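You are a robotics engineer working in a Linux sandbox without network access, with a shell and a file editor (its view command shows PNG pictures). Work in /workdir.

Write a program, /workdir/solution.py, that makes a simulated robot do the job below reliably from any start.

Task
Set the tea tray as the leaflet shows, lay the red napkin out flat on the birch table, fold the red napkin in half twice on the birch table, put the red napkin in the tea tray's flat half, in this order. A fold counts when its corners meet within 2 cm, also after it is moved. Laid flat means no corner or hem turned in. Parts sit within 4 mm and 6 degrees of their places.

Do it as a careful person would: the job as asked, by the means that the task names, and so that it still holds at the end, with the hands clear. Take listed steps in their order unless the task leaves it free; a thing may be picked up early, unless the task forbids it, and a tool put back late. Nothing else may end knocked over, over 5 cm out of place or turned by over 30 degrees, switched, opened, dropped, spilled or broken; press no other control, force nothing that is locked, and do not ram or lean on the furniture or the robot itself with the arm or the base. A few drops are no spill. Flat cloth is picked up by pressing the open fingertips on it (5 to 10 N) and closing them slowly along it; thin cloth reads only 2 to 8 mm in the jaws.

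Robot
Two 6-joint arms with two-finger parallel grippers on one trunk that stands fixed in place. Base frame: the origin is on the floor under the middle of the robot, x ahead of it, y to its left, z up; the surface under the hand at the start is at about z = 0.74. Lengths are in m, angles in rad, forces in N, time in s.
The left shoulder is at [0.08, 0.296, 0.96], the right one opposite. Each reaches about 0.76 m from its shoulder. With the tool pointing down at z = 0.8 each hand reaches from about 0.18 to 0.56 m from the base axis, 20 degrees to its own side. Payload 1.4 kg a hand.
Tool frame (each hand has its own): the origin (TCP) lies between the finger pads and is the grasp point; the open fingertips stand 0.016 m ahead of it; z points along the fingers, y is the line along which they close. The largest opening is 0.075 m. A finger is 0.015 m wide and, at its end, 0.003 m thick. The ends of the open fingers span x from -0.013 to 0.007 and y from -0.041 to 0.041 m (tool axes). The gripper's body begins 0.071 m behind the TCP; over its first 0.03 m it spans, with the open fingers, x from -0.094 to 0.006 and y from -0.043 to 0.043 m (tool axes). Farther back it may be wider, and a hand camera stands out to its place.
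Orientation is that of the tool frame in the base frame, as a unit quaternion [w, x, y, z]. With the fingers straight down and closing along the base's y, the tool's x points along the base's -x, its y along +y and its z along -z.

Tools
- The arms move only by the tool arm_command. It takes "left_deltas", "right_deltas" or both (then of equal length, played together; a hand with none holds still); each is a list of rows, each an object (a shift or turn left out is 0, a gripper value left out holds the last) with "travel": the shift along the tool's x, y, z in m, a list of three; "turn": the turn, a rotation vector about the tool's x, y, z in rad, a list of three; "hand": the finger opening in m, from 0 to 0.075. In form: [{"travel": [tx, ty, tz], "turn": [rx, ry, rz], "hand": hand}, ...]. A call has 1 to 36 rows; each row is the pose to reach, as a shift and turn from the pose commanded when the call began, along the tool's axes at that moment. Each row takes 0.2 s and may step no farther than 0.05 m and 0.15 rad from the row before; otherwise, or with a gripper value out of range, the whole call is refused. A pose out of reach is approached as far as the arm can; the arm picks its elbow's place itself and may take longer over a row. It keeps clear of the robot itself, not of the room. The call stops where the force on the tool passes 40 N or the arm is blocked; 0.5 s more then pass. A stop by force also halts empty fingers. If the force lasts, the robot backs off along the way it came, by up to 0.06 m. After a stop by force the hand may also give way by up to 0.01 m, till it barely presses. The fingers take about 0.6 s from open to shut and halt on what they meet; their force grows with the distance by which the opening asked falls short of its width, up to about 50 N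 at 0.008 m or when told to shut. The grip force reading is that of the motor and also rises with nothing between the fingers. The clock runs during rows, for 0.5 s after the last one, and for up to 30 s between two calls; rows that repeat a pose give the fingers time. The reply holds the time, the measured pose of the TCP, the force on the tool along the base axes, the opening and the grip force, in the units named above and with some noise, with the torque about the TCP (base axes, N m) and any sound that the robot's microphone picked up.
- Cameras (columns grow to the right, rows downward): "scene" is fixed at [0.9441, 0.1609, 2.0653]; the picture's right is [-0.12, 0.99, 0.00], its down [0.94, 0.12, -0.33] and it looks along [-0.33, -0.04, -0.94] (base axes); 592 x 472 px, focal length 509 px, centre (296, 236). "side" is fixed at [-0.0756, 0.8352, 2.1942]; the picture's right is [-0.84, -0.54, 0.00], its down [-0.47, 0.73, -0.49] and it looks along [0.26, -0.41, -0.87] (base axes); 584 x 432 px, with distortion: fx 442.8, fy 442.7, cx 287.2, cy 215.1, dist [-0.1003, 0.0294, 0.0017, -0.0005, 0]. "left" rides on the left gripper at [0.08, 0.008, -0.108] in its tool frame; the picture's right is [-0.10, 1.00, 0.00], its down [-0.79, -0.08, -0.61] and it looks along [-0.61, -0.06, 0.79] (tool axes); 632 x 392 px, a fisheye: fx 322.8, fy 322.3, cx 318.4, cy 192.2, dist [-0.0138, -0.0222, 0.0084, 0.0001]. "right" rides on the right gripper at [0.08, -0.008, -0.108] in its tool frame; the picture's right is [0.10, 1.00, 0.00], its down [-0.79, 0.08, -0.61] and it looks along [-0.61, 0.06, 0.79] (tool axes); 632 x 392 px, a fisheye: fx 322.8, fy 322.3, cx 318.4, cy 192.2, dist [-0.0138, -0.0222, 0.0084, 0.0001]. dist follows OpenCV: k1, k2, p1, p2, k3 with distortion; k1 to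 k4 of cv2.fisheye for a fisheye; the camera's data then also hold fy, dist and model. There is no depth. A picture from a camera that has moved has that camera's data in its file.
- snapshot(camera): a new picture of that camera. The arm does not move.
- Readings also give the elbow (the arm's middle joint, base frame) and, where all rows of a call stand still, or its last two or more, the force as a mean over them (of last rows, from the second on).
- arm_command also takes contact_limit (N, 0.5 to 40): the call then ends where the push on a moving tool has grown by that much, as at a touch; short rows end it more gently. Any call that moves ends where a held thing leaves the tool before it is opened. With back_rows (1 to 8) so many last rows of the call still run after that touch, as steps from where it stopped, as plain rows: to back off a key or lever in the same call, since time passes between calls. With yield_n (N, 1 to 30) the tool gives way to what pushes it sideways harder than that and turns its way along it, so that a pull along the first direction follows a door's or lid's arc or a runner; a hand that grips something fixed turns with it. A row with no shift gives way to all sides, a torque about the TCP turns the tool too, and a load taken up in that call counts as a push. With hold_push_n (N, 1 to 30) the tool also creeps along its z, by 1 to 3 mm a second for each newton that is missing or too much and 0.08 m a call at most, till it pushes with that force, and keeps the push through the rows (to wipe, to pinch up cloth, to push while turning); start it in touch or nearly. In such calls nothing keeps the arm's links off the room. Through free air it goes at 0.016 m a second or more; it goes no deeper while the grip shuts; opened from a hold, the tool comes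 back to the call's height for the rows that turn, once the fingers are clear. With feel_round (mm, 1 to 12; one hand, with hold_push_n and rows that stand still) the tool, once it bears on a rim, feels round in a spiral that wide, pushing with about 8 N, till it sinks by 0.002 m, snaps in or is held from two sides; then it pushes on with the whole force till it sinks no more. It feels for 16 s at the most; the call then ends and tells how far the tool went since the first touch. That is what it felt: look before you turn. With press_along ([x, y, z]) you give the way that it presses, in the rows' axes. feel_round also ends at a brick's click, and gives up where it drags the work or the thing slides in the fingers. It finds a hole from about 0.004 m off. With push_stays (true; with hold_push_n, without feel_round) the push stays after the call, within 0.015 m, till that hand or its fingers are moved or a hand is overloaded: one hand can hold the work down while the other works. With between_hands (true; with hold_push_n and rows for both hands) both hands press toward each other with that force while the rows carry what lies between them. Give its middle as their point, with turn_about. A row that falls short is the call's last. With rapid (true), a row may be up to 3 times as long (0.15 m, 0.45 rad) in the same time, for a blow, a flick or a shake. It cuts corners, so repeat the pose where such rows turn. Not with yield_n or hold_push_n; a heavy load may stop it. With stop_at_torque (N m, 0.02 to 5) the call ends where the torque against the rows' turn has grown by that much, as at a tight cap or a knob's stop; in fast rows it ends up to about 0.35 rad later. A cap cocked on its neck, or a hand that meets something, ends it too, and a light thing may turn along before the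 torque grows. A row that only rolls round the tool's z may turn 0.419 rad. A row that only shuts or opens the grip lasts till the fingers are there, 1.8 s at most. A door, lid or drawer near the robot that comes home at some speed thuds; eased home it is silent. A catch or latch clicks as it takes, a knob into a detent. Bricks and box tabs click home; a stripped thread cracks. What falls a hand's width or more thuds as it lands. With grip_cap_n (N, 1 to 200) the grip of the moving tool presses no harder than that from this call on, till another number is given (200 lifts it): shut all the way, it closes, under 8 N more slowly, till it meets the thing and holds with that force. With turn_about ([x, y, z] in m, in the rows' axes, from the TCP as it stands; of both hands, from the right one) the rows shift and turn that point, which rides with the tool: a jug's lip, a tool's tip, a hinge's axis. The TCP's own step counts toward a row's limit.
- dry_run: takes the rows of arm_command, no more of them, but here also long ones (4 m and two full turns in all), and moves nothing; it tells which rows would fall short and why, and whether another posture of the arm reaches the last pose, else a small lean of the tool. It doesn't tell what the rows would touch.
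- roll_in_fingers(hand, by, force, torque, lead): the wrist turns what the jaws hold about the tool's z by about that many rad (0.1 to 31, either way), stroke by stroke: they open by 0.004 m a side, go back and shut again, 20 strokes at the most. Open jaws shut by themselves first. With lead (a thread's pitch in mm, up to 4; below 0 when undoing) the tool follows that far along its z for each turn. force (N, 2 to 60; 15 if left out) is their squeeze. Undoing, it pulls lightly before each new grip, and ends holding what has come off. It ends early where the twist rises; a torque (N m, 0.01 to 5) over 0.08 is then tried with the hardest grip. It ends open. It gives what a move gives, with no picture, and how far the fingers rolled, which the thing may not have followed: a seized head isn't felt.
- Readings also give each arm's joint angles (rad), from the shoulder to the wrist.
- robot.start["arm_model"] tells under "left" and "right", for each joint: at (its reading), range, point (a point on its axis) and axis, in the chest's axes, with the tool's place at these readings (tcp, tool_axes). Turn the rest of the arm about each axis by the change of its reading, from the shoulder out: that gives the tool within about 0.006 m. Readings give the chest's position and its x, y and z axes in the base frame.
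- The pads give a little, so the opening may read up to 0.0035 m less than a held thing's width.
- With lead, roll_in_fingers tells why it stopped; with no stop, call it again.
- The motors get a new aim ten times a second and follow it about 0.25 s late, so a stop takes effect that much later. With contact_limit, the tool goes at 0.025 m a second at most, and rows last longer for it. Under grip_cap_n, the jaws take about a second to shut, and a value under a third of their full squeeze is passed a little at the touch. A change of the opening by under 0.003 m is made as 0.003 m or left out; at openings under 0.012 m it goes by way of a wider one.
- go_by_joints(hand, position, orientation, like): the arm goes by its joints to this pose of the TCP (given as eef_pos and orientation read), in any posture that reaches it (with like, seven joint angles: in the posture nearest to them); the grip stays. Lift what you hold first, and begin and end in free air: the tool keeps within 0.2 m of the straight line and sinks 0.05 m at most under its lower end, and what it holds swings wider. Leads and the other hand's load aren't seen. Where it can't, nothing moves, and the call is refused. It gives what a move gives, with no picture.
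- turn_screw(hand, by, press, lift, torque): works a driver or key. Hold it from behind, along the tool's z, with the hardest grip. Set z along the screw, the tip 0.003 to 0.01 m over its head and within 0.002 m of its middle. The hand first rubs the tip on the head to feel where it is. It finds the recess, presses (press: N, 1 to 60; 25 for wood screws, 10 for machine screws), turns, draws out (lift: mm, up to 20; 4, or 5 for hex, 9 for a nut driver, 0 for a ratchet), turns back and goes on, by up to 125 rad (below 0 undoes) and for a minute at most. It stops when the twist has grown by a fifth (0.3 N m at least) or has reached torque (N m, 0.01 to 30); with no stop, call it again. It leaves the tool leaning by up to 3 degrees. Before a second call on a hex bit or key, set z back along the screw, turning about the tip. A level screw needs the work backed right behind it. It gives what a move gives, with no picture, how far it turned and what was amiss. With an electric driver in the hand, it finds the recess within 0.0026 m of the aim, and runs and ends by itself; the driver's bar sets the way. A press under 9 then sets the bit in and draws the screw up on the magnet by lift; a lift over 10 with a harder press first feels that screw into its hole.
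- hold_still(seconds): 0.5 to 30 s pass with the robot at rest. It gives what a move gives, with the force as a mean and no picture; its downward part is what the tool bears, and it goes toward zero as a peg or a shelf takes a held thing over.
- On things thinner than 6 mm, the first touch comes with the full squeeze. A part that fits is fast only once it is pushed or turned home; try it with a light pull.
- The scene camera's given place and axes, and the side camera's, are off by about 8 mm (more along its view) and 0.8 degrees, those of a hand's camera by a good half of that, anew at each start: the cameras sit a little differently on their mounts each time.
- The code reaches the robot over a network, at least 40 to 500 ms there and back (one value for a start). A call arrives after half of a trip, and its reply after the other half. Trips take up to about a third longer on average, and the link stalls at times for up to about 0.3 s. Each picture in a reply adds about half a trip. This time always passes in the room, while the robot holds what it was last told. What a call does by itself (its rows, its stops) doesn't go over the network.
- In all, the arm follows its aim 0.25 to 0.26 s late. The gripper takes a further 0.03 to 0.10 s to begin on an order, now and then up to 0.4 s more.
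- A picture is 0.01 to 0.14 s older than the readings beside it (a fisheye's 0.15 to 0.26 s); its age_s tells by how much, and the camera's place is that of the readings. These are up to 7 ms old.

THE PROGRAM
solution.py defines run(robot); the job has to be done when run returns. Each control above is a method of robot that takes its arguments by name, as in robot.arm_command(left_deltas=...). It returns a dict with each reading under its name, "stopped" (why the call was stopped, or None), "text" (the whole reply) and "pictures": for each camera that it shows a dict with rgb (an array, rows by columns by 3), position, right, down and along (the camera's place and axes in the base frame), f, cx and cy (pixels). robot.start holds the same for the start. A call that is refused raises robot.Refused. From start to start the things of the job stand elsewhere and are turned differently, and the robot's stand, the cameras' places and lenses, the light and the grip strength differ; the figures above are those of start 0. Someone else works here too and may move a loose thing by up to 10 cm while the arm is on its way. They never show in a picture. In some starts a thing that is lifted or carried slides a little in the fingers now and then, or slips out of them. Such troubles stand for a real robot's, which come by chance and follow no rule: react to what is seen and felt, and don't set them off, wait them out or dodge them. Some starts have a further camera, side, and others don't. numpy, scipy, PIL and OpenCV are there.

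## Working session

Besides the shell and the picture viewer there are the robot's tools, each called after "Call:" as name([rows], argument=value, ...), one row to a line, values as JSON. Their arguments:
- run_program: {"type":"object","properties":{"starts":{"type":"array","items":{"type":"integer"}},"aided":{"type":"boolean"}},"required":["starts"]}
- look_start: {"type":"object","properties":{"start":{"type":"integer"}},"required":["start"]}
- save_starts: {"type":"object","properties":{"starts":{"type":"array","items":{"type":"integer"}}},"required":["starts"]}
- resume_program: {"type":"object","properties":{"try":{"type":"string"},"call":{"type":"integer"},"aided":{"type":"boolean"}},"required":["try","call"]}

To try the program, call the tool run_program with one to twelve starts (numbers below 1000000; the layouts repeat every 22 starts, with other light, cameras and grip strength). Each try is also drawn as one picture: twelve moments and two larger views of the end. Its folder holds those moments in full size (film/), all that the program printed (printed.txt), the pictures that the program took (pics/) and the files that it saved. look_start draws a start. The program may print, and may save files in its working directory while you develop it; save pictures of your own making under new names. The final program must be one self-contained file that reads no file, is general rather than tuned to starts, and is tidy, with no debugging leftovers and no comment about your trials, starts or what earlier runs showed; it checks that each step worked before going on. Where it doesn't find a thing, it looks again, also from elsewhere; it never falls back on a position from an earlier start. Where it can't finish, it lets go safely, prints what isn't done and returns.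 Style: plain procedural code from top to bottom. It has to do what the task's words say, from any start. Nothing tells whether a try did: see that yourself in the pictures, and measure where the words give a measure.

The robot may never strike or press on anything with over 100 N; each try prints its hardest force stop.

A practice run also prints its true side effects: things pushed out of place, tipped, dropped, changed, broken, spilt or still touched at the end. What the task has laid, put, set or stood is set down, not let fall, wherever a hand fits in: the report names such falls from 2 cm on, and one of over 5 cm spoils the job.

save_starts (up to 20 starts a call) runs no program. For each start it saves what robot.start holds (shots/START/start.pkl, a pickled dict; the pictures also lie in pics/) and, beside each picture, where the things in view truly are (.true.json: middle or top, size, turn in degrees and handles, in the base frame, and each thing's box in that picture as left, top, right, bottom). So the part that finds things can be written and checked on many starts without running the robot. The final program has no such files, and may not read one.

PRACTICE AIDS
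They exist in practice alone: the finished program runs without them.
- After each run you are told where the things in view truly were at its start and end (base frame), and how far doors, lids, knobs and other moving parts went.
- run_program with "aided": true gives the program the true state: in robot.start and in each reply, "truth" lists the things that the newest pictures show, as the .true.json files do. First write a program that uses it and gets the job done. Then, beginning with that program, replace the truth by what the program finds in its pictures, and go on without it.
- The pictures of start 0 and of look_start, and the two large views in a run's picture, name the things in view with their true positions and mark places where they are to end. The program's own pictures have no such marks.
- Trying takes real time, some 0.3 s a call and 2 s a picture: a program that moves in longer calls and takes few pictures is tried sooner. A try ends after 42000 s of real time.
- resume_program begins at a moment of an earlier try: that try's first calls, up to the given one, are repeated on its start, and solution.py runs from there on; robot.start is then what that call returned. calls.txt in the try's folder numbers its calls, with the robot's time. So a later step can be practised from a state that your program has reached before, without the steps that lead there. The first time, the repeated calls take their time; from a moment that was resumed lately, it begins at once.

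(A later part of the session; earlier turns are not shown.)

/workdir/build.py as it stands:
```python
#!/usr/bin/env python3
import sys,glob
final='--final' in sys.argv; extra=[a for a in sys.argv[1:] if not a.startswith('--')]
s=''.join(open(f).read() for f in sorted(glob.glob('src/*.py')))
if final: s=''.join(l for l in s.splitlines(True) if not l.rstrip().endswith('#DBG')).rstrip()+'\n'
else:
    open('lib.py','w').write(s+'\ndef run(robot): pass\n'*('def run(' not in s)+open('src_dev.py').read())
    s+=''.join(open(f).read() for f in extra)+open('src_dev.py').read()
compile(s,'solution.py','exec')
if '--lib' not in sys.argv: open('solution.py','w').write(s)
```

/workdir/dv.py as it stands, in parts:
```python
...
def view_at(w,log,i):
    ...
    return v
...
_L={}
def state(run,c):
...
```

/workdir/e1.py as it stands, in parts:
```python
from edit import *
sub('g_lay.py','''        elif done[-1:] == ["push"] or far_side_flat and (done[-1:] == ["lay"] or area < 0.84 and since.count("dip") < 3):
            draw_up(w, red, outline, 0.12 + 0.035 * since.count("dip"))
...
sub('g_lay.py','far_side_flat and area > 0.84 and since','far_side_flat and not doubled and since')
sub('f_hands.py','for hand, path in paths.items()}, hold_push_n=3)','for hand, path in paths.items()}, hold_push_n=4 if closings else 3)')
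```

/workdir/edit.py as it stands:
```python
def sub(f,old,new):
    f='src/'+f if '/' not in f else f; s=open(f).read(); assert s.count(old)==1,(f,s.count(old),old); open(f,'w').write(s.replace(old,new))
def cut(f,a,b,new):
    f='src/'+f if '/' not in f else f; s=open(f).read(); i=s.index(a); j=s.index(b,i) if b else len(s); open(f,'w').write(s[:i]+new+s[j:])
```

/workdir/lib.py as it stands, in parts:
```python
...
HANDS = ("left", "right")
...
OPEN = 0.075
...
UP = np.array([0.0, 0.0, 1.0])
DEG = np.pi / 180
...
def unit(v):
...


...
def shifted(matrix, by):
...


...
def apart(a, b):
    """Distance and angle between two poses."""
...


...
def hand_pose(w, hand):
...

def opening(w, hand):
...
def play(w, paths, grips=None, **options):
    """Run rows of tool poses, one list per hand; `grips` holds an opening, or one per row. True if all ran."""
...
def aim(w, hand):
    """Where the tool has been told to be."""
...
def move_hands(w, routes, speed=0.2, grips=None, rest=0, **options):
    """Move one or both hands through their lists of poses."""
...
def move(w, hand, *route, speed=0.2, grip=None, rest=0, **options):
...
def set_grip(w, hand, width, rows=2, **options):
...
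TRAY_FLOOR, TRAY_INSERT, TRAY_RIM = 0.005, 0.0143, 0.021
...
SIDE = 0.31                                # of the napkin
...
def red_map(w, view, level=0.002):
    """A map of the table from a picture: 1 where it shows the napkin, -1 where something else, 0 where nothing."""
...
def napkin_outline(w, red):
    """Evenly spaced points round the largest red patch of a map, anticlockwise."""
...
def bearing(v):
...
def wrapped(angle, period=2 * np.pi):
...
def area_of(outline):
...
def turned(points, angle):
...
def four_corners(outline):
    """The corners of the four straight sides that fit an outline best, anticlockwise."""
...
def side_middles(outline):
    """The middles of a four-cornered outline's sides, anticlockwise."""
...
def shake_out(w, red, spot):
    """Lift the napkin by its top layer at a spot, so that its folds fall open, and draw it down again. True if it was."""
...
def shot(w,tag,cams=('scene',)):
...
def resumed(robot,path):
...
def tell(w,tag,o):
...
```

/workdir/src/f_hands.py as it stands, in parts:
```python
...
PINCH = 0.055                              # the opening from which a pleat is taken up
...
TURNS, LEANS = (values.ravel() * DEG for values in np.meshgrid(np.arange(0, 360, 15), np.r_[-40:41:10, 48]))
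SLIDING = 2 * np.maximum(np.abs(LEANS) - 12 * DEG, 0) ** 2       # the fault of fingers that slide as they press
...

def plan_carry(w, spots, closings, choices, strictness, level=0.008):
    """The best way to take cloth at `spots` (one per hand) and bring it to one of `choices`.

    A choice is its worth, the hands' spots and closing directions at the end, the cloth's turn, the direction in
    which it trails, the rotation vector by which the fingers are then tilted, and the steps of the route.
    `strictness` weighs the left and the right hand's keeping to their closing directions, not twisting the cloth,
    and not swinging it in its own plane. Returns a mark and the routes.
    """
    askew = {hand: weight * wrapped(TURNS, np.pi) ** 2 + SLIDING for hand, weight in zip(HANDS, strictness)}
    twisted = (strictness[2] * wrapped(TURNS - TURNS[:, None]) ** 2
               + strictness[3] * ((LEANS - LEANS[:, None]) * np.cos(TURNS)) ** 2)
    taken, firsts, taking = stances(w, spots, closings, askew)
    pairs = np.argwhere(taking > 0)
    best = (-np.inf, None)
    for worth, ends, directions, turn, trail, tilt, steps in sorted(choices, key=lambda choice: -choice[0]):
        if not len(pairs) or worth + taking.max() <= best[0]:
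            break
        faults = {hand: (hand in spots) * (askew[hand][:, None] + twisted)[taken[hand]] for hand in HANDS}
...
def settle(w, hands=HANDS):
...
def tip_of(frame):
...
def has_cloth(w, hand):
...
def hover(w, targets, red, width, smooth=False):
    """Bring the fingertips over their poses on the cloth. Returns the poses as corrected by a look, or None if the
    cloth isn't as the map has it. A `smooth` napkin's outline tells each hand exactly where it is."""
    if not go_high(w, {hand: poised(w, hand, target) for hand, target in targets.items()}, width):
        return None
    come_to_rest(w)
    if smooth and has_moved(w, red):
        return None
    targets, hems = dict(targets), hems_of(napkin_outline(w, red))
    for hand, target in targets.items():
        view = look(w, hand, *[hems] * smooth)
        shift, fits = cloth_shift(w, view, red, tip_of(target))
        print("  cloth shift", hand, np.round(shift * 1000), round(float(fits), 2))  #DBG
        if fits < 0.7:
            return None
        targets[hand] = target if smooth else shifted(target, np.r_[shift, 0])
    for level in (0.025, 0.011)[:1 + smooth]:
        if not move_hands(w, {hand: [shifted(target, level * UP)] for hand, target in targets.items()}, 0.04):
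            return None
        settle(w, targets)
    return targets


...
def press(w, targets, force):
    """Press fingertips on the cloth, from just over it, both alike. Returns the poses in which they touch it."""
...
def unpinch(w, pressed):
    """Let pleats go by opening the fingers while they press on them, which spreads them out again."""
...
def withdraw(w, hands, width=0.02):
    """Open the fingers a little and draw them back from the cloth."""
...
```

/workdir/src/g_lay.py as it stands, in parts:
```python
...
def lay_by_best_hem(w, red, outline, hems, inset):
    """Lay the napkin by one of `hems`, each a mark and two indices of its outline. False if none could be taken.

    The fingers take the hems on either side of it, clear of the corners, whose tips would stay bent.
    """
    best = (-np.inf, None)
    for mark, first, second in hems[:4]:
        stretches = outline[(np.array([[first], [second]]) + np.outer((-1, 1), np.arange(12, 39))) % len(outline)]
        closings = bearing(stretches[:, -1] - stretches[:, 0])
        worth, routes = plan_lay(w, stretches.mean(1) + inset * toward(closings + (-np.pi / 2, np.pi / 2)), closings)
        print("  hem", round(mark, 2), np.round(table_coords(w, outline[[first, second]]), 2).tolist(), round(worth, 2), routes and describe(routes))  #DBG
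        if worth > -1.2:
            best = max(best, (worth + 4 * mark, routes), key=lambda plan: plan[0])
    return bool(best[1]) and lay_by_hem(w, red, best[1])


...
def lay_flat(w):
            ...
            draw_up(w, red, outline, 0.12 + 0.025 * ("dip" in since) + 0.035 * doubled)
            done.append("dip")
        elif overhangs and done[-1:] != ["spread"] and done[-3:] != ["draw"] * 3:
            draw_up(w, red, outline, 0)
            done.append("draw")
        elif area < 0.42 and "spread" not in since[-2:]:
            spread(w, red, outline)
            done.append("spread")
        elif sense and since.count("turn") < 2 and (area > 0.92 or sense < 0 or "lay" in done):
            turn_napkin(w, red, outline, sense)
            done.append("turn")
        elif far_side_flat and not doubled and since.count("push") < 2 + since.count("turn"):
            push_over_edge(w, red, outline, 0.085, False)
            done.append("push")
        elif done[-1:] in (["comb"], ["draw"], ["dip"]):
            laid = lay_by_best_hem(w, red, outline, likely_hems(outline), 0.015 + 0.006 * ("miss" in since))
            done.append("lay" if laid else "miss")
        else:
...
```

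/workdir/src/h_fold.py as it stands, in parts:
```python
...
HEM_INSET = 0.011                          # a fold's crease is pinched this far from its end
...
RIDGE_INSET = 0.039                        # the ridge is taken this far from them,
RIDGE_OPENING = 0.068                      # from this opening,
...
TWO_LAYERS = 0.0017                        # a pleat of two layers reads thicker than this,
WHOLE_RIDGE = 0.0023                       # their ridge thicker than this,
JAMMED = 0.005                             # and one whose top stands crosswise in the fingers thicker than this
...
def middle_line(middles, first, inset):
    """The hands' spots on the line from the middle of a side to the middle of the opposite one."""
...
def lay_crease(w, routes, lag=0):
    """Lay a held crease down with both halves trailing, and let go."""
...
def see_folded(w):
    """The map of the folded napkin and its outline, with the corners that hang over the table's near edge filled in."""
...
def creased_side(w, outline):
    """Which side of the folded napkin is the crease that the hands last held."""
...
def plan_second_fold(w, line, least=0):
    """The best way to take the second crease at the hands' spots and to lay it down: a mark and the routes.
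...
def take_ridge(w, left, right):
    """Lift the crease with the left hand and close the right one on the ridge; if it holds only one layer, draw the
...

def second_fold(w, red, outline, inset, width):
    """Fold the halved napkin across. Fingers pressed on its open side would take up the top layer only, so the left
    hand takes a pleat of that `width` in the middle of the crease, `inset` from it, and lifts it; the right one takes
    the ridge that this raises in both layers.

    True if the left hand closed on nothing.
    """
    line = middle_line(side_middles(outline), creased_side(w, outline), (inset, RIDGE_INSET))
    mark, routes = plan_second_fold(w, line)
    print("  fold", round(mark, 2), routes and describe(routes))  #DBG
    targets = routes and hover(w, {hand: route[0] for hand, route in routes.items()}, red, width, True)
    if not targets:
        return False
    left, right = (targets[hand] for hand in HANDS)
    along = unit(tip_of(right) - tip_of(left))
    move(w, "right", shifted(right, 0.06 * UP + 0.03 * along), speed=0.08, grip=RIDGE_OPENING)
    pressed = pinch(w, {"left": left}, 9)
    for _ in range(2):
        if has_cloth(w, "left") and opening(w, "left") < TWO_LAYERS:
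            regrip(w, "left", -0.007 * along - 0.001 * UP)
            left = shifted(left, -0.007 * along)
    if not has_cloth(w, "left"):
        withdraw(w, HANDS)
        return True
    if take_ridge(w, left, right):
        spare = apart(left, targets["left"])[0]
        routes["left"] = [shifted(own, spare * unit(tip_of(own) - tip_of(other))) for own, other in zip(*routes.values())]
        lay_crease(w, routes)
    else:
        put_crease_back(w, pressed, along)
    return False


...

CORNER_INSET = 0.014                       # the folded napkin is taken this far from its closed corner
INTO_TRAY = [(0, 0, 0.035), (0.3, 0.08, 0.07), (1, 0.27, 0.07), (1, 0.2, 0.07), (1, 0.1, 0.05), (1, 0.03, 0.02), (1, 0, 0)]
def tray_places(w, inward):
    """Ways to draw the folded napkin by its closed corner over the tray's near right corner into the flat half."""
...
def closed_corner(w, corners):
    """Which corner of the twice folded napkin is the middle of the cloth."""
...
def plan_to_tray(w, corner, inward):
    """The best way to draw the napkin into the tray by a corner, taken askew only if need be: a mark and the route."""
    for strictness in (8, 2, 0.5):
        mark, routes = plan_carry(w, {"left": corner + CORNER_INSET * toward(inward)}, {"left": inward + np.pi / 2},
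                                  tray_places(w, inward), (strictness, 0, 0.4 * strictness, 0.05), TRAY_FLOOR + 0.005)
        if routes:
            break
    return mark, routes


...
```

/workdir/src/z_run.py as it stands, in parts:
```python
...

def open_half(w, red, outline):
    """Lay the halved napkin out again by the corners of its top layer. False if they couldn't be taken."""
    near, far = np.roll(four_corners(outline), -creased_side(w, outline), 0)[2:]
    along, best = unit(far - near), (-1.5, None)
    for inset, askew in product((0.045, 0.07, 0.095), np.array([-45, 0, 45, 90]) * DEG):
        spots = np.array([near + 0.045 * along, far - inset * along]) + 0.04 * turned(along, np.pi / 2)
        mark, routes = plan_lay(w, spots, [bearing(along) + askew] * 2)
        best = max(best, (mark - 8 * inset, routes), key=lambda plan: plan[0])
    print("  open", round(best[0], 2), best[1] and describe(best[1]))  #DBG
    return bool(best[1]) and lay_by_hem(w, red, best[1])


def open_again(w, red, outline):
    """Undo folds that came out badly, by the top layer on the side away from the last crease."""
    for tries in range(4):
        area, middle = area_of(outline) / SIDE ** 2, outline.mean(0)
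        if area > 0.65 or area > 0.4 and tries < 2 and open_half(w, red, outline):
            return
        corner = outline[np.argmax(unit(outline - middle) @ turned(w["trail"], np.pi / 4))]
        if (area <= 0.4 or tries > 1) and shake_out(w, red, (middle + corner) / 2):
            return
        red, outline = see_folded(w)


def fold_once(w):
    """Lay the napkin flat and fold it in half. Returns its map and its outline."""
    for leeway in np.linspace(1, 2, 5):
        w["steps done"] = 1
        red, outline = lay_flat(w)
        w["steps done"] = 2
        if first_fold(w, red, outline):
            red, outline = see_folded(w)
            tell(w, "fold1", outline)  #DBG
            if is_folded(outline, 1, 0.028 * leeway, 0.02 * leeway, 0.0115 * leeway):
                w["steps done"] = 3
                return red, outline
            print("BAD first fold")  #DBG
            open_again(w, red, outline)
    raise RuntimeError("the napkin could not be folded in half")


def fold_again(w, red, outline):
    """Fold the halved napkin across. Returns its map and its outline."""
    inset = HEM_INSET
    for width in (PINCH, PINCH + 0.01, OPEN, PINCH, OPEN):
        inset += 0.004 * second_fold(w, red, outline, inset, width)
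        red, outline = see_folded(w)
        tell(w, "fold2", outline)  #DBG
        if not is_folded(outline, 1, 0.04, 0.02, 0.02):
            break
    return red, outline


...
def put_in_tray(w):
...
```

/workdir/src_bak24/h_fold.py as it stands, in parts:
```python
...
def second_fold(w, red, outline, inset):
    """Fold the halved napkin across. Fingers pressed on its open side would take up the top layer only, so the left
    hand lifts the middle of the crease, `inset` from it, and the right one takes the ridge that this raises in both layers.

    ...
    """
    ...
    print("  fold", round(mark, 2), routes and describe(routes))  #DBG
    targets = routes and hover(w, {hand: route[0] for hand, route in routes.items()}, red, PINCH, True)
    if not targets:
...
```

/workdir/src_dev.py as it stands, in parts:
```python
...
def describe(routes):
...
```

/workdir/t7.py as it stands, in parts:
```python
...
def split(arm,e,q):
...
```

```bash
cd /workdir && cat > t177.py <<'E'
# lays before the first fold: chosen hem, readings, outcome
import glob,re,sys
R=[]
for d in sorted(glob.glob('runs/11[4-6]*')+glob.glob('runs/123*')+glob.glob('runs/1[4-9]*')):
    try: L=list(open(d+'/dbg.txt'))
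    except: continue
    H=[];p=None;a0=0;n=0
    for i,l in enumerate(L):
        if l.startswith('FOLD1'): break
        if l.startswith('  hem'):
            m=re.match(r"  hem (\S+) (\[\[.*?\]\]) (\S+)",l); H.append((float(m[3])+4*float(m[1]) if float(m[3])>-1.2 else -9,float(m[1]),float(m[3]),eval(m[2])))
        if l.startswith('  pinch'): p=re.findall(r"\((0\.\d+)",l)
        if l.startswith('  lying'): ly=l.split()[1:]
        if l.startswith('FLAT'):
            a=float(l.split()[2])
            if "'lay'" in l and H and a0>.5:
                h=max(H); nx=[x for x in L[i+1:] if x.startswith('FLAT')][:1]; near=max(h[3][0][0],h[3][1][0])<.17
                o=[x for x in H if max(x[3][0][0],x[3][1][0])<.17]
                R.append((near,float(nx[0].split()[2]) if nx else 0,d[5:8],d[14:],'L%d'%(int(d[14:])%22),n,a0,h[1:3],'alt',max(o)[1:3] if o and not near else '',p,a)); n+=1
            H=[];a0=a
for r in sorted(R):
    if not r[0] or r[1]<.94: print(*r)
print(sum(r[0] for r in R),'near,',sum(r[0] and r[1]>=.94 for r in R),'good; thick good:',[r[10] for r in R if r[1]>=.94 and max(map(float,r[10]))>.004])
E
python3 t177.py
```

```text
False 0.235 144 461 L21 1 0.581 (0.44, 0.48) alt (0.11, 0.98) ['0.0078', '0.0019'] 0.227
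False 0.42 146 490 L6 0 0.77 (0.82, 0.06) alt (0.55, 1.0) ['0.0024', '0.0022'] 0.415
False 0.581 144 461 L21 0 0.917 (0.74, 0.18) alt (0.51, 1.0) ['0.0021', '0.0019'] 0.567
False 0.839 144 441 L1 0 0.698 (0.05, 0.38) alt  ['0.0019', '0.0024'] 0.625
False 0.914 115 314 L6 0 0.621 (0.74, 0.81) alt  ['0.002', '0.002'] 0.828
False 0.961 141 397 L1 0 0.707 (0.79, 0.51) alt (0.08, 0.82) ['0.0019', '0.0021'] 0.663
False 0.973 114 292 L6 0 0.608 (0.78, 0.81) alt  ['0.0022', '0.002'] 0.689
False 0.98 144 459 L19 0 0.649 (0.48, 0.94) alt  ['0.002', '0.002'] 0.664
False 1.001 142 415 L19 0 0.662 (0.79, 0.85) alt  ['0.0019', '0.0022'] 0.735
False 1.004 123 348 L18 0 0.726 (0.51, 0.41) alt (0.19, 0.91) ['0.0021', '0.0021'] 0.661
False 1.006 145 468 L6 0 0.866 (0.56, 0.71) alt (0.12, 0.99) ['0.0024', '0.0021'] 0.699
False 1.022 142 414 L18 0 0.778 (0.55, -0.62) alt  ['0.0019', '0.002'] 0.626
True 0.342 146 475 L13 0 0.876 (0.55, 1.0) alt  ['0.0019', '0.007'] 0.345
True 0.668 146 490 L6 1 0.641 (0.14, 1.0) alt  ['0.0016', '0.0022'] 0.677
True 0.734 123 350 L20 0 0.844 (0.55, 1.0) alt  ['0.0019', '0.0019'] 0.745
True 0.831 142 413 L17 0 0.738 (0.22, 0.84) alt  ['0.002', '0.002'] 0.722
True 0.859 116 336 L6 0 0.819 (0.6, 1.0) alt  ['0.002', '0.0018'] 0.778
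True 0.87 146 483 L21 0 0.857 (0.61, 1.0) alt  ['0.0019', '0.0022'] 0.781
True 0.906 146 481 L19 0 0.629 (0.51, 1.0) alt  ['0.002', '0.002'] 0.807
True 0.909 114 288 L2 0 0.813 (0.8, 0.92) alt  ['0.0014', '0.0017'] 0.685
True 0.91 146 479 L17 0 0.741 (0.41, 0.84) alt  ['0.002', '0.002'] 0.714
True 0.935 123 347 L17 0 0.841 (0.07, 0.84) alt  ['0.0019', '0.0022'] 0.737
83 near, 73 good; thick good: [['0.008', '0.002'], ['0.0021', '0.0084']]
```

```bash
cd /workdir && cat t114.py | head -12; grep "^SHOT" runs/146_start492/dbg.txt | awk '{print $2,$3}' | tr '\n' ' '; python3 t114.py 146_start492 584,593,597,606,610,619 3 0.8
```

```text
# t114.py RUN_startK calls cols scale [crop x0,y0,x1,y1]: pictures of calls
from dv import *
import sys
log=load(sys.argv[1]); ims=[];L=[]
x0,y0,x1,y1=map(int,sys.argv[5].split(',')) if len(sys.argv)>5 else (0,0,999,999)
for c in map(int,sys.argv[2].split(',')):
    im=list(log[c][2]['pictures'].values())[0]['rgb'][y0:y1,x0:x1].astype(np.float32); ims.append(cv2.resize(np.uint8(np.clip(255*(im/np.percentile(im,99.5))**.8,0,255)),None,fx=float(sys.argv[4]),fy=float(sys.argv[4]),interpolation=cv2.INTER_CUBIC)); L.append(c)
sheet(ims,'a',int(sys.argv[3]),1,L)
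420 flat 436 flat 453 flat 481 hang 486 laid 494 flat 510 flat 539 hang 542 laid 556 fold1 584 ridge 593 took 597 ridge 606 took 610 ridge 619 took 636 fold2 657 hang 665 flat 682 flat 698 flat 
```

View /workdir/v/a.png

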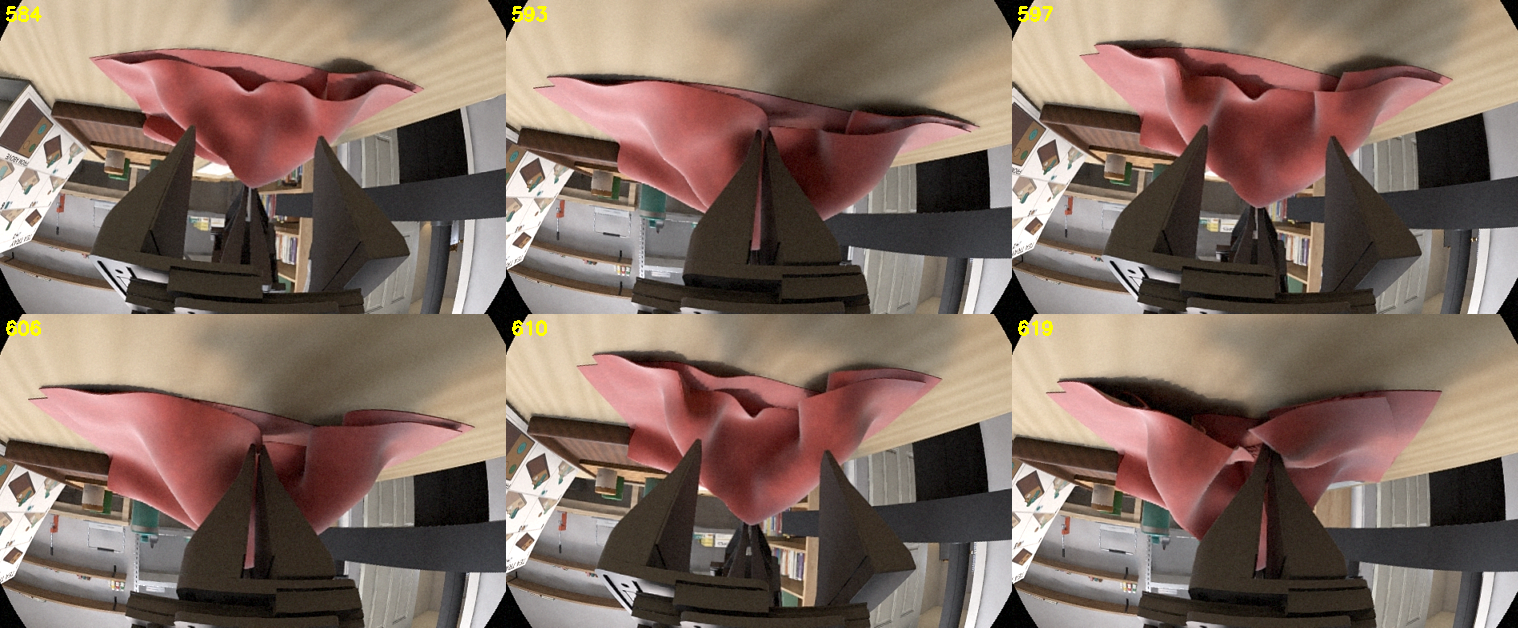

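```bash
cd /workdir && cat exp/r1.py && grep -n "def resumed" -A16 src_dev.py && python3 - <<'E'
from edit import *
sub('g_lay.py','(worth + 4 * mark, routes)','(worth + 4 * min(mark, 0.55), routes)')
sub('g_lay.py','''        elif sense and since.count("turn") < 2 and (area > 0.92 or sense < 0 or "lay" in done):
''','''        elif sense and since.count("turn") < (2 if area > 0.92 else done.count("lay") > 1 or sense < 0 and "lay" not in done):
''')
sub('f_hands.py','''        if not move_hands(w, {hand: [shifted(target, level * UP)] for hand, target in targets.items()}, 0.04):
            return None
        settle(w, targets)
''','''        move_hands(w, {hand: [shifted(target, level * UP)] for hand, target in targets.items()}, 0.04)
        settle(w, targets)
        if max(apart(hand_pose(w, hand), shifted(target, level * UP))[0] for hand, target in targets.items()) > 0.025:
            return None
''')
sub('h_fold.py','CORNER_INSET = 0.014 ','CORNER_INSET = 0.018 ')
E
cat > t178.py <<'E'
# replan the transport on logged quarters, for both finger orders
from dv import *
import sys,dv,lib,glob
for d in sum([sorted(glob.glob(f'runs/{r}_*')) for r in sys.argv[1].split(',')],[]):
    run=d[5:]; L=list(open(d+'/dbg.txt'))
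    T=[l for l in L if l.startswith('  to tray')]
    if not T or '(-1' not in T[0]: continue
    c=[int(l.split()[1]) for l in L if l.startswith('SHOT') and l.split()[2]=='fold2'][-1]
    w=state(run,c); v=view_at(w,dv._L[run][0],c); k=four_corners(napkin_outline(w,red_map(w,v))); i=closed_corner(w,k)
    inward=bearing(k[i-2]-k[i]); out=[]
    for per in (np.pi,2*np.pi):
        old=lib.wrapped; lib.wrapped=lambda a,p=2*np.pi: old(a,per if a is lib.TURNS else p)
        m,r=plan_to_tray(w,k[i],inward); lib.wrapped=old
        e=r['left'][-1]; out+=[round(m,2),describe(r),np.round(turned(tip_of(e)[:2]-w['places']['tray'][:2],-w['places']['tray'][2]),3),np.round(e[:3,2],2)]
    print(run,int(run[9:])%22,round(inward/DEG),*out); dv._L.clear()
E
./build.py --lib && python3 t178.py 141,142,145,146
```

```text
def run(robot):
    w=resumed(robot,'/workdir/runs/142_start425/w_flat6.pkl')
    fold_twice(w); put_in_tray(w)
38:def resumed(robot,path):
39-    w=restore(robot,path); w['reading']=robot.hold_still(seconds=.5); settle(w); return w
40-def run_number(): return int(os.getcwd().split('/')[-1].split('_')[0])
41-def start_number(): return int(os.getcwd().split('start')[-1].split('_')[0])
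42-def gaps(w):
43-    if 'red napkin' not in w['robot'].truth: return ''
44-    c=tcorners(w); return ' '.join(f'{i}{j}:{int(np.linalg.norm(c[i]-c[j])*1000)}' for i in range(4) for j in range(i))
45-def tell(w,tag,o):
46-    c=four_corners(o); shot(w,tag,w['fixed'][:1]); print(tag.upper(),gaps(w),np.round(np.linalg.norm(sides_of(c),axis=1)*1000),round(np.abs(beyond(c,o)).max()*1000),round(area_of(o)/SIDE**2,3)); checkpoint(w,tag+'_%d'%(len(w['robot'].log)-1))
47-_run=run
48-def run(robot):
49-    out=sys.stdout; sys.stdout=open('dbg.txt','w',buffering=1); robot=Logged(robot)
50-    try: _run(robot)
51-    except Exception: traceback.print_exc(file=sys.stdout); print('CRASH',traceback.format_exc()[-300:],file=out)
52-    finally:
53-        part=np.cumsum([len(e[2].get('pictures') or {}) for e in robot.log])//40
54-        for k in range(part[-1]+1): pickle.dump([e for e,p in zip(robot.log,part) if p==k],open(f'log{k:02d}.pkl','wb'))
141_start399 3 -135 0.33 {'l': [(45, 10), (44, 36)]} [ 0.071 -0.005] [ 0.57 -0.1  -0.81] 0.33 {'l': [(45, 10), (44, 36)]} [ 0.071 -0.005] [ 0.57 -0.1  -0.81]
142_start414 18 -130 0.33 {'l': [(50, 10), (45, 36)]} [ 0.071 -0.005] [ 0.57 -0.09 -0.81] 0.33 {'l': [(50, 10), (45, 36)]} [ 0.071 -0.005] [ 0.57 -0.09 -0.81]
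145_start465 3 -125 0.33 {'l': [(55, 10), (44, 36)]} [ 0.071 -0.005] [ 0.57 -0.1  -0.81] 0.33 {'l': [(55, 10), (44, 36)]} [ 0.071 -0.005] [ 0.57 -0.1  -0.81]
146_start480 18 -136 0.33 {'l': [(-136, 10), (-120, 30)]} [ 0.07  -0.006] [ 0.25  0.43 -0.87] 0.31 {'l': [(44, 10), (45, 37)]} [ 0.071 -0.005] [ 0.59  0.11 -0.8 ]
```

```bash
cd /workdir && python3 - <<'E'
from edit import *
sub('f_hands.py','def plan_carry(w, spots, closings, choices, strictness, level=0.008):','def plan_carry(w, spots, closings, choices, strictness, level=0.008, swapping=0.0):')
sub('f_hands.py','''    and not swinging it in its own plane. Returns a mark and the routes.
    """
    askew = {hand: weight * wrapped(TURNS, np.pi) ** 2 + SLIDING for hand, weight in zip(HANDS, strictness)}
''','''    and not swinging it in its own plane; `swapping` is the fault of a hand turned half round. Returns a mark and
    the routes.
    """
    askew = {hand: weight * wrapped(TURNS, np.pi) ** 2 + SLIDING + swapping * (np.cos(TURNS) < 0)
             for hand, weight in zip(HANDS, strictness)}
''')
sub('h_fold.py','''                                  tray_places(w, inward), (strictness, 0, 0.4 * strictness, 0.05), TRAY_FLOOR + 0.005)''',
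'''                                  tray_places(w, inward), (strictness, 0, 0.4 * strictness, 0.05), TRAY_FLOOR + 0.005, 0.3)''')
sub('h_fold.py','''WHOLE_RIDGE = 0.0023 ''','''TWO_PLEATS = 0.0029                        # two such pleats side by side thicker than this,
WHOLE_RIDGE = 0.0023 ''')
sub('h_fold.py','''    if not has_cloth(w, "left"):
        withdraw(w, HANDS)
        return True
''','''    missed = not has_cloth(w, "left")
    if missed or opening(w, "left") > TWO_PLEATS and choosy:
        unpinch(w, pressed)
        withdraw(w, HANDS)
        return missed
''')
sub('h_fold.py','def second_fold(w, red, outline, inset, width):','def second_fold(w, red, outline, inset, choosy):')
sub('h_fold.py','''hand takes a pleat of that `width` in the middle of the crease, `inset` from it, and lifts it; the right one takes
    the ridge that this raises in both layers.
''','''hand takes a pleat in the middle of the crease, `inset` from it, and lifts it; the right one takes the ridge that
    this raises in both layers. If `choosy`, a double pleat is let go again.
''')
sub('h_fold.py','routes.items()}, red, width, True)','routes.items()}, red, PINCH, True)')
sub('z_run.py','''    for width in (PINCH, PINCH + 0.01, OPEN, PINCH, OPEN):
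        inset += 0.004 * second_fold(w, red, outline, inset, width)
''','''    for tries in range(5):
        inset += 0.004 * second_fold(w, red, outline, inset, tries < 2)
''')
cut('z_run.py','def open_half(','def fold_once(','''def open_again(w, red, outline):
    """Undo folds that came out badly, by the top layer near a corner on the side away from the last crease."""
    for inset in (0.045, 0.06, 0.075, 0.09):
        middle = outline.mean(0)
        corner = outline[np.argmax(outline @ turned(w["trail"], np.pi / 4))]
        if area_of(outline) > 0.65 * SIDE ** 2 or shake_out(w, red, corner + inset * unit(middle - corner)):
            return
        red, outline = see_folded(w)


''')
E
ls runs/146_start492/w_*; grep -n "CHECKPOINT fold1" runs/146_start492/dbg.txt; sed -n 555,560p runs/146_start492/calls.txt | cut -c1-100
cat > exp/r2.py <<'E'
VARIANT=0
def seed_ridge(w, right):
    set_grip(w,"right",OPEN)
    move(w,"right",shifted(right,0.011*UP),speed=.04); settle(w,["right"])
    touching=press(w,{"right":right},6)["right"]
    frame=aim(w,"right")
    for width in np.linspace(OPEN,(.04,.025)[VARIANT==1],6)[1:]:
        play(w,{"right":[frame]},{"right":width})
    play(w,{"right":[frame]*2})
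    shot(w,"seed",["right"])
    move(w,"right",shifted(touching,0.008*UP),speed=.05)
_hover=hover
def second_fold(w, red, outline, inset, choosy):
    line = middle_line(side_middles(outline), creased_side(w, outline), (inset, RIDGE_INSET))
    mark, routes = plan_second_fold(w, line)
    print("  fold", round(mark, 2), routes and describe(routes))
    targets = routes and hover(w, {hand: route[0] for hand, route in routes.items()}, red, PINCH, True)
    left, right = (targets[hand] for hand in HANDS)
    along = unit(tip_of(right) - tip_of(left))
    start,end=[(.07,.035),(.055,.012)][VARIANT]
    seed=shifted(right,0.015*along)
    move(w,"right",shifted(seed,0.011*UP),speed=.04,grip=start,rest=2); settle(w,["right"])
    touching=press(w,{"left":left,"right":seed},9)
    pressed={hand:(aim(w,hand),opening(w,hand)) for hand in HANDS}
    for share in np.r_[np.linspace(1,0,8)[1:],0]:
        play(w,{hand:[frame] for hand,(frame,_) in pressed.items()},{"left":share*PINCH,"right":end+share*(start-end)},grip_cap_n=200)
    shot(w,"seed",["right"])
    move_hands(w,{"left":[shifted(touching["left"],.003*UP)],"right":[shifted(touching["right"],.008*UP)]},.05)
    move(w, "right", shifted(right, 0.06 * UP + 0.03 * along), speed=0.08, grip=RIDGE_OPENING)
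    shot(w,"seeded",["right"])
    if take_ridge(w, left, right):
        lay_crease(w, routes)
    return False
def run(robot):
    w=resumed(robot,'/workdir/runs/146_start492/w_fold1_556.pkl')
    second_fold(w,*see_folded(w),HEM_INSET,True)
    if not has_cloth(w,"left"):
        red,o=see_folded(w); tell(w,"fold2",o); put_in_tray(w)
E
./build.py exp/r2.py
```

```text
runs/146_start492/w_flat0.pkl
runs/146_start492/w_flat1.pkl
runs/146_start492/w_flat2.pkl
runs/146_start492/w_flat3.pkl
runs/146_start492/w_flat4.pkl
runs/146_start492/w_fold1_556.pkl
runs/146_start492/w_fold2_636.pkl
335:CHECKPOINT fold1_556 call 556 t 996.3
555 996.7 s snapshot
556 997.4 s snapshot
557 1003.3 s arm_command
558 1009.6 s arm_command
559 1011.1 s hold_still
560 1012.5 s hold_still
```

Call:
resume_program(try="146_start492", call=556, aided=true)

```text
start 492: the program ran to its end; ended at 1190 s after 101 calls; force stops 0; side effects: none; picture: runs/147_start492/film.png
truly, at the start (base frame, m): wooden tea tray middle [0.56, 0.23, 0.751], turned -90.0 degrees; tea cup middle [0.343, 0.505, 0.781], turned -78.0 degrees; mint tea tin middle [0.381, 0.192, 0.778], turned 75.0 degrees; sugar pot middle [0.308, 0.122, 0.766], turned 0.0 degrees; tea infuser middle [0.395, 0.366, 0.775], turned -42.0 degrees; cup lid middle [0.365, 0.27, 0.763], turned -90.0 degrees; sugar pot lid middle [0.365, 0.027, 0.757], turned -90.0 degrees; red napkin middle [0.475, -0.334, 0.758], its own corners [[0.541, -0.241, 0.759], [0.506, -0.34, 0.74], [0.488, -0.467, 0.741], [0.382, -0.24, 0.741]], 34% lying open; birch table top [0.68, 0.07, 0.74], turned -90.0 degrees; tea tray's flat half top [0.56, 0.154, 0.745], turned -90.0 degrees; drying board middle [0.365, 0.24,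 0.744], turned -90.0 degrees
truly, at the end (base frame, m): wooden tea tray middle [0.573, 0.23, 0.751], turned -87.0 degrees; tea cup middle [0.515, 0.33, 0.781], turned -105.0 degrees; mint tea tin middle [0.618, 0.372, 0.775], turned 103.0 degrees; sugar pot middle [0.621, 0.292, 0.767], turned 63.0 degrees; tea infuser middle [0.515, 0.33, 0.8], turned -47.0 degrees; cup lid middle [0.514, 0.33, 0.835], turned -78.0 degrees; sugar pot lid middle [0.62, 0.292, 0.791], turned -49.0 degrees; red napkin middle [0.556, 0.155, 0.751], its own corners [[0.515, 0.073, 0.746], [0.509, 0.077, 0.753], [0.494, 0.059, 0.747], [0.493, 0.065, 0.746]], 26% lying open; birch table top [0.68, 0.07, 0.74], turned -90.0 degrees; tea tray's flat half top [0.577, 0.154, 0.745], turned -87.0 degrees; moisture meter middle [0.3, -0.717, 0.91], turned 90.0 degrees; copper watering jug middle [0.088, -0.781, 0.962], turned -70.0 degrees; drying board middle [0.365, 0.24, 0.744], turned -90.0 degrees; soaking bowl middle [-0.12, -0.73, 0.928], turned 90.0 degrees
```

```bash
cd /workdir; grep -v "look\|CHECK\|cloth shift" runs/147_start492/dbg.txt | cut -c1-180; python3 t114.py 147_start492 $(grep "^SHOT" runs/147_start492/dbg.txt | awk '$3!="fold2"&&$3!="tray"{print $2+($3=="hang"&&n++==0)}' | head -6 | paste -sd,) 3 0.8
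```

```text
  fold 0.46 {'l': [(-70, 40), (-90, 41)], 'r': [(-250, 40), (90, 24)]}
  fresh red 0.0
  above {'l': array([-1.6,  0.7, 10.2]), 'r': array([ 1.,  1., 10.])}
  press {'l': (array([ 1.1, -2.1,  0.3]), 7.8, -0.0), 'r': (array([-0.8,  0.2, -0.5]), 6.4, 0.3)}
  press {'l': (array([ 0.6, -3.1, -0.2]), 8.6, 0.2), 'r': (array([-1.6,  1.6, -1.3]), 8.9, -0.0)}
  press {'l': (array([ 1.8, -1.2, -0.2]), 8.7, 0.1), 'r': (array([-1.2,  0.1, -1.7]), 11.3, 0.1)}
SHOT 31 seed t 1052 open 0.44 top 25 sides [277, 14, 300, 13] diag [290, 288] z [1, 5, 1, 1] w [15, 342]
SHOT 34 seeded t 1056 open 0.45 top 26 sides [289, 14, 311, 13] diag [301, 299] z [1, 5, 1, 1] w [15, 676]
SHOT 36 ridge t 1059 open 0.41 top 76 sides [267, 17, 295, 15] diag [283, 280] z [2, 5, 1, 1] w [15, 676]
SHOT 45 took t 1079 open 0.38 top 78 sides [223, 28, 276, 28] diag [251, 248] z [2, 6, 1, 1] w [15, 27]
SHOT 47 hang t 1085 open 0.1 top 190 sides [42, 40, 10, 21] diag [24, 46] z [31, 33, 11, 10] w [15, 27]
SHOT 50 laid t 1092 open 0.23 top 45 sides [17, 27, 5, 23] diag [26, 23] z [1, 8, 1, 1] w [15, 27]
  let down [np.float64(0.04), np.float64(0.04)]
SHOT 64 fold2 t 1115 open 0.26 top 37 sides [15, 25, 4, 22] diag [25, 21] z [1, 8, 1, 1] w [749, 749]
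FOLD2 10:15 20:25 21:25 30:21 31:21 32:4 [171. 134. 155. 158.] 12 0.246
  to tray -1.23 {'l': [(18, 30), (29, 48)]}
  fresh red 0.0
  above {'l': array([-3.1,  4.9,  4.4])}
  press {'l': (array([-1.2,  1.7,  1.7]), 2.6, 0.6)}
  press {'l': (array([-0.5,  1.4,  1.8]), 0.2, 0.4)}
  press {'l': (array([-0. ,  1. ,  1.1]), 2.3, 0.2)}
  pinch {'l': (0.0011, array([ 3.6, -4.3,  9.6]))}
SHOT 90 taken t 1166 open 0.25 top 48 sides [14, 26, 5, 22] diag [25, 21] z [1, 8, 1, 1] w [11, 749]
SHOT 92 hang t 1171 open 0.2 top 107 sides [13, 23, 4, 23] diag [26, 19] z [1, 5, 1, 1] w [11, 749]
SHOT 94 laid t 1177 open 0.25 top 49 sides [10, 24, 6, 23] diag [25, 21] z [6, 13, 7, 6] w [11, 749]
SHOT 101 tray t 1189 open 0.26 top 49 sides [10, 24, 6, 23] diag [25, 21] z [6, 13, 7, 6] w [749, 749]
TRAY 10:10 20:25 21:24 30:23 31:21 32:6 [167. 193. 137. 157.] 18 0.266
```

View /workdir/v/a.png

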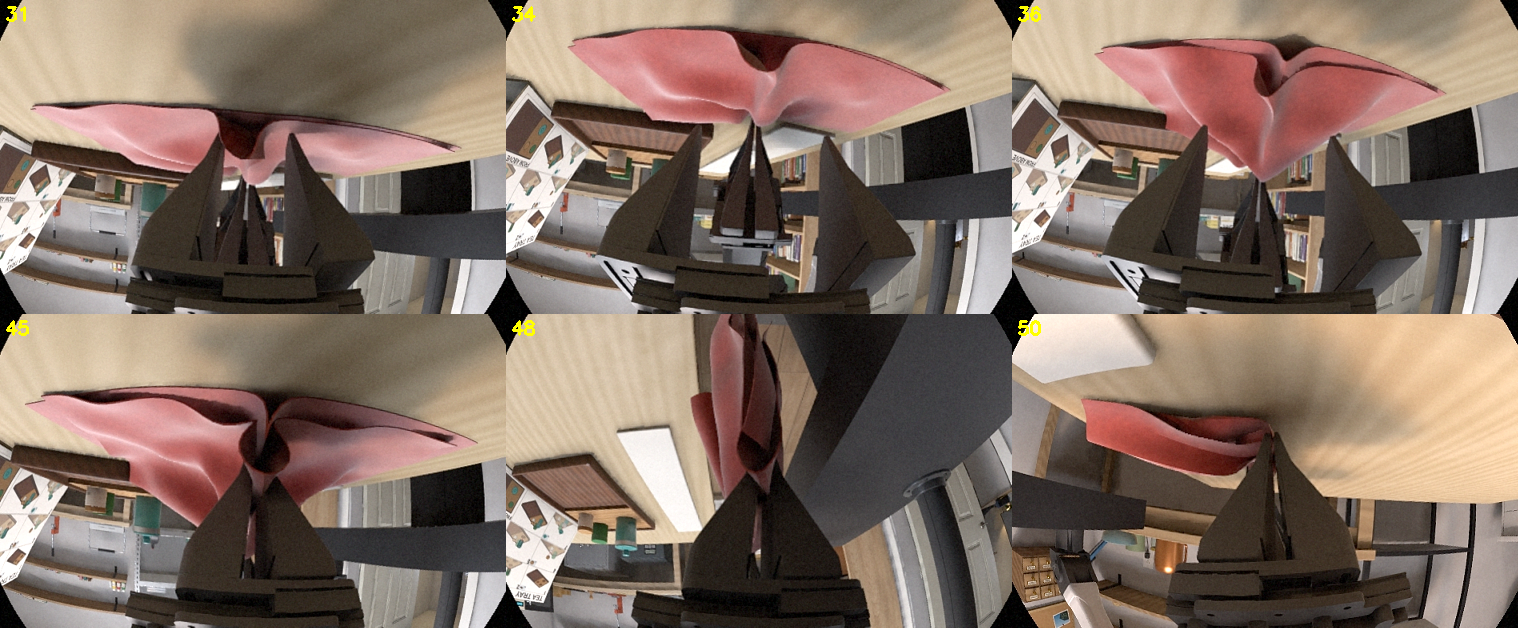

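```bash
cd /workdir && cat > t179.py <<'E'
import glob,re,sys
R=[]
for d in sorted(glob.glob('runs/116*')+glob.glob('runs/123*')+glob.glob('runs/14[1-6]*')+glob.glob('runs/1[5-9]*')):
    try: L=list(open(d+'/dbg.txt'))
    except: continue
    took=[];f1=None
    for l in L:
        if l.startswith('SHOT') and l.split()[2]=='took': took.append(l[l.rfind('w [')+2:].strip().replace(' ',''))
        if l.startswith('FOLD1'): f1=(sorted(map(float,re.findall(r'\[(.*?)\]',l)[0].split())),l.split()[-2],sorted(map(int,re.findall(r':(\d+)',l)))[1]);took=[]
        if l.startswith('FOLD2') and took and f1: R.append((*f1,d[5:8],d[14:],''.join(took),max(map(int,re.findall(r':(\d+)',l))))); f1=None
for r in sorted(R):
    if r[0][0]<149 or r[-1]>22: print(*r)
print(len(R))
E
python3 t179.py; python3 t127.py 146_start492,146_start480,142_start415 hang,laid 0.7 2>&1 | tail -3
```

```text
[132.0, 158.0, 308.0, 314.0] 6 5 146 492 [19,19][19,19][19,19] 236
[145.0, 147.0, 314.0, 322.0] 13 23 142 415 [19,0][19,0][19,0] 69
[146.0, 158.0, 310.0, 312.0] 12 25 116 337 [21,32] 11
[149.0, 149.0, 310.0, 310.0] 8 20 145 469 [18,26] 36
[150.0, 153.0, 305.0, 316.0] 8 6 145 472 [22,0][22,8][22,0] 307
[150.0, 156.0, 311.0, 329.0] 11 24 145 464 [22,67] 121
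[151.0, 153.0, 314.0, 320.0] 7 21 142 411 [20,110][20,46] 27
[151.0, 154.0, 314.0, 315.0] 4 14 144 447 [20,27] 27
[151.0, 158.0, 311.0, 312.0] 5 10 144 455 [22,61][22,65] 28
[152.0, 154.0, 313.0, 315.0] 5 7 145 470 [22,90][22,77] 131
[152.0, 154.0, 314.0, 315.0] 3 11 146 483 [32,43] 54
[152.0, 154.0, 315.0, 315.0] 3 26 116 336 [22,29] 34
[153.0, 154.0, 314.0, 314.0] 4 10 142 416 [22,89][22,92][22,83] 133
[153.0, 155.0, 315.0, 316.0] 3 22 146 480 [22,110][22,86][22,26] 25
[153.0, 155.0, 316.0, 317.0] 4 8 142 415 [19,0][19,0][19,0] 103
[154.0, 154.0, 313.0, 314.0] 3 10 142 408 [23,26] 62
[154.0, 155.0, 312.0, 317.0] 5 14 141 398 [20,32] 24
[155.0, 155.0, 313.0, 318.0] 4 5 146 490 [22,27] 23
69
```

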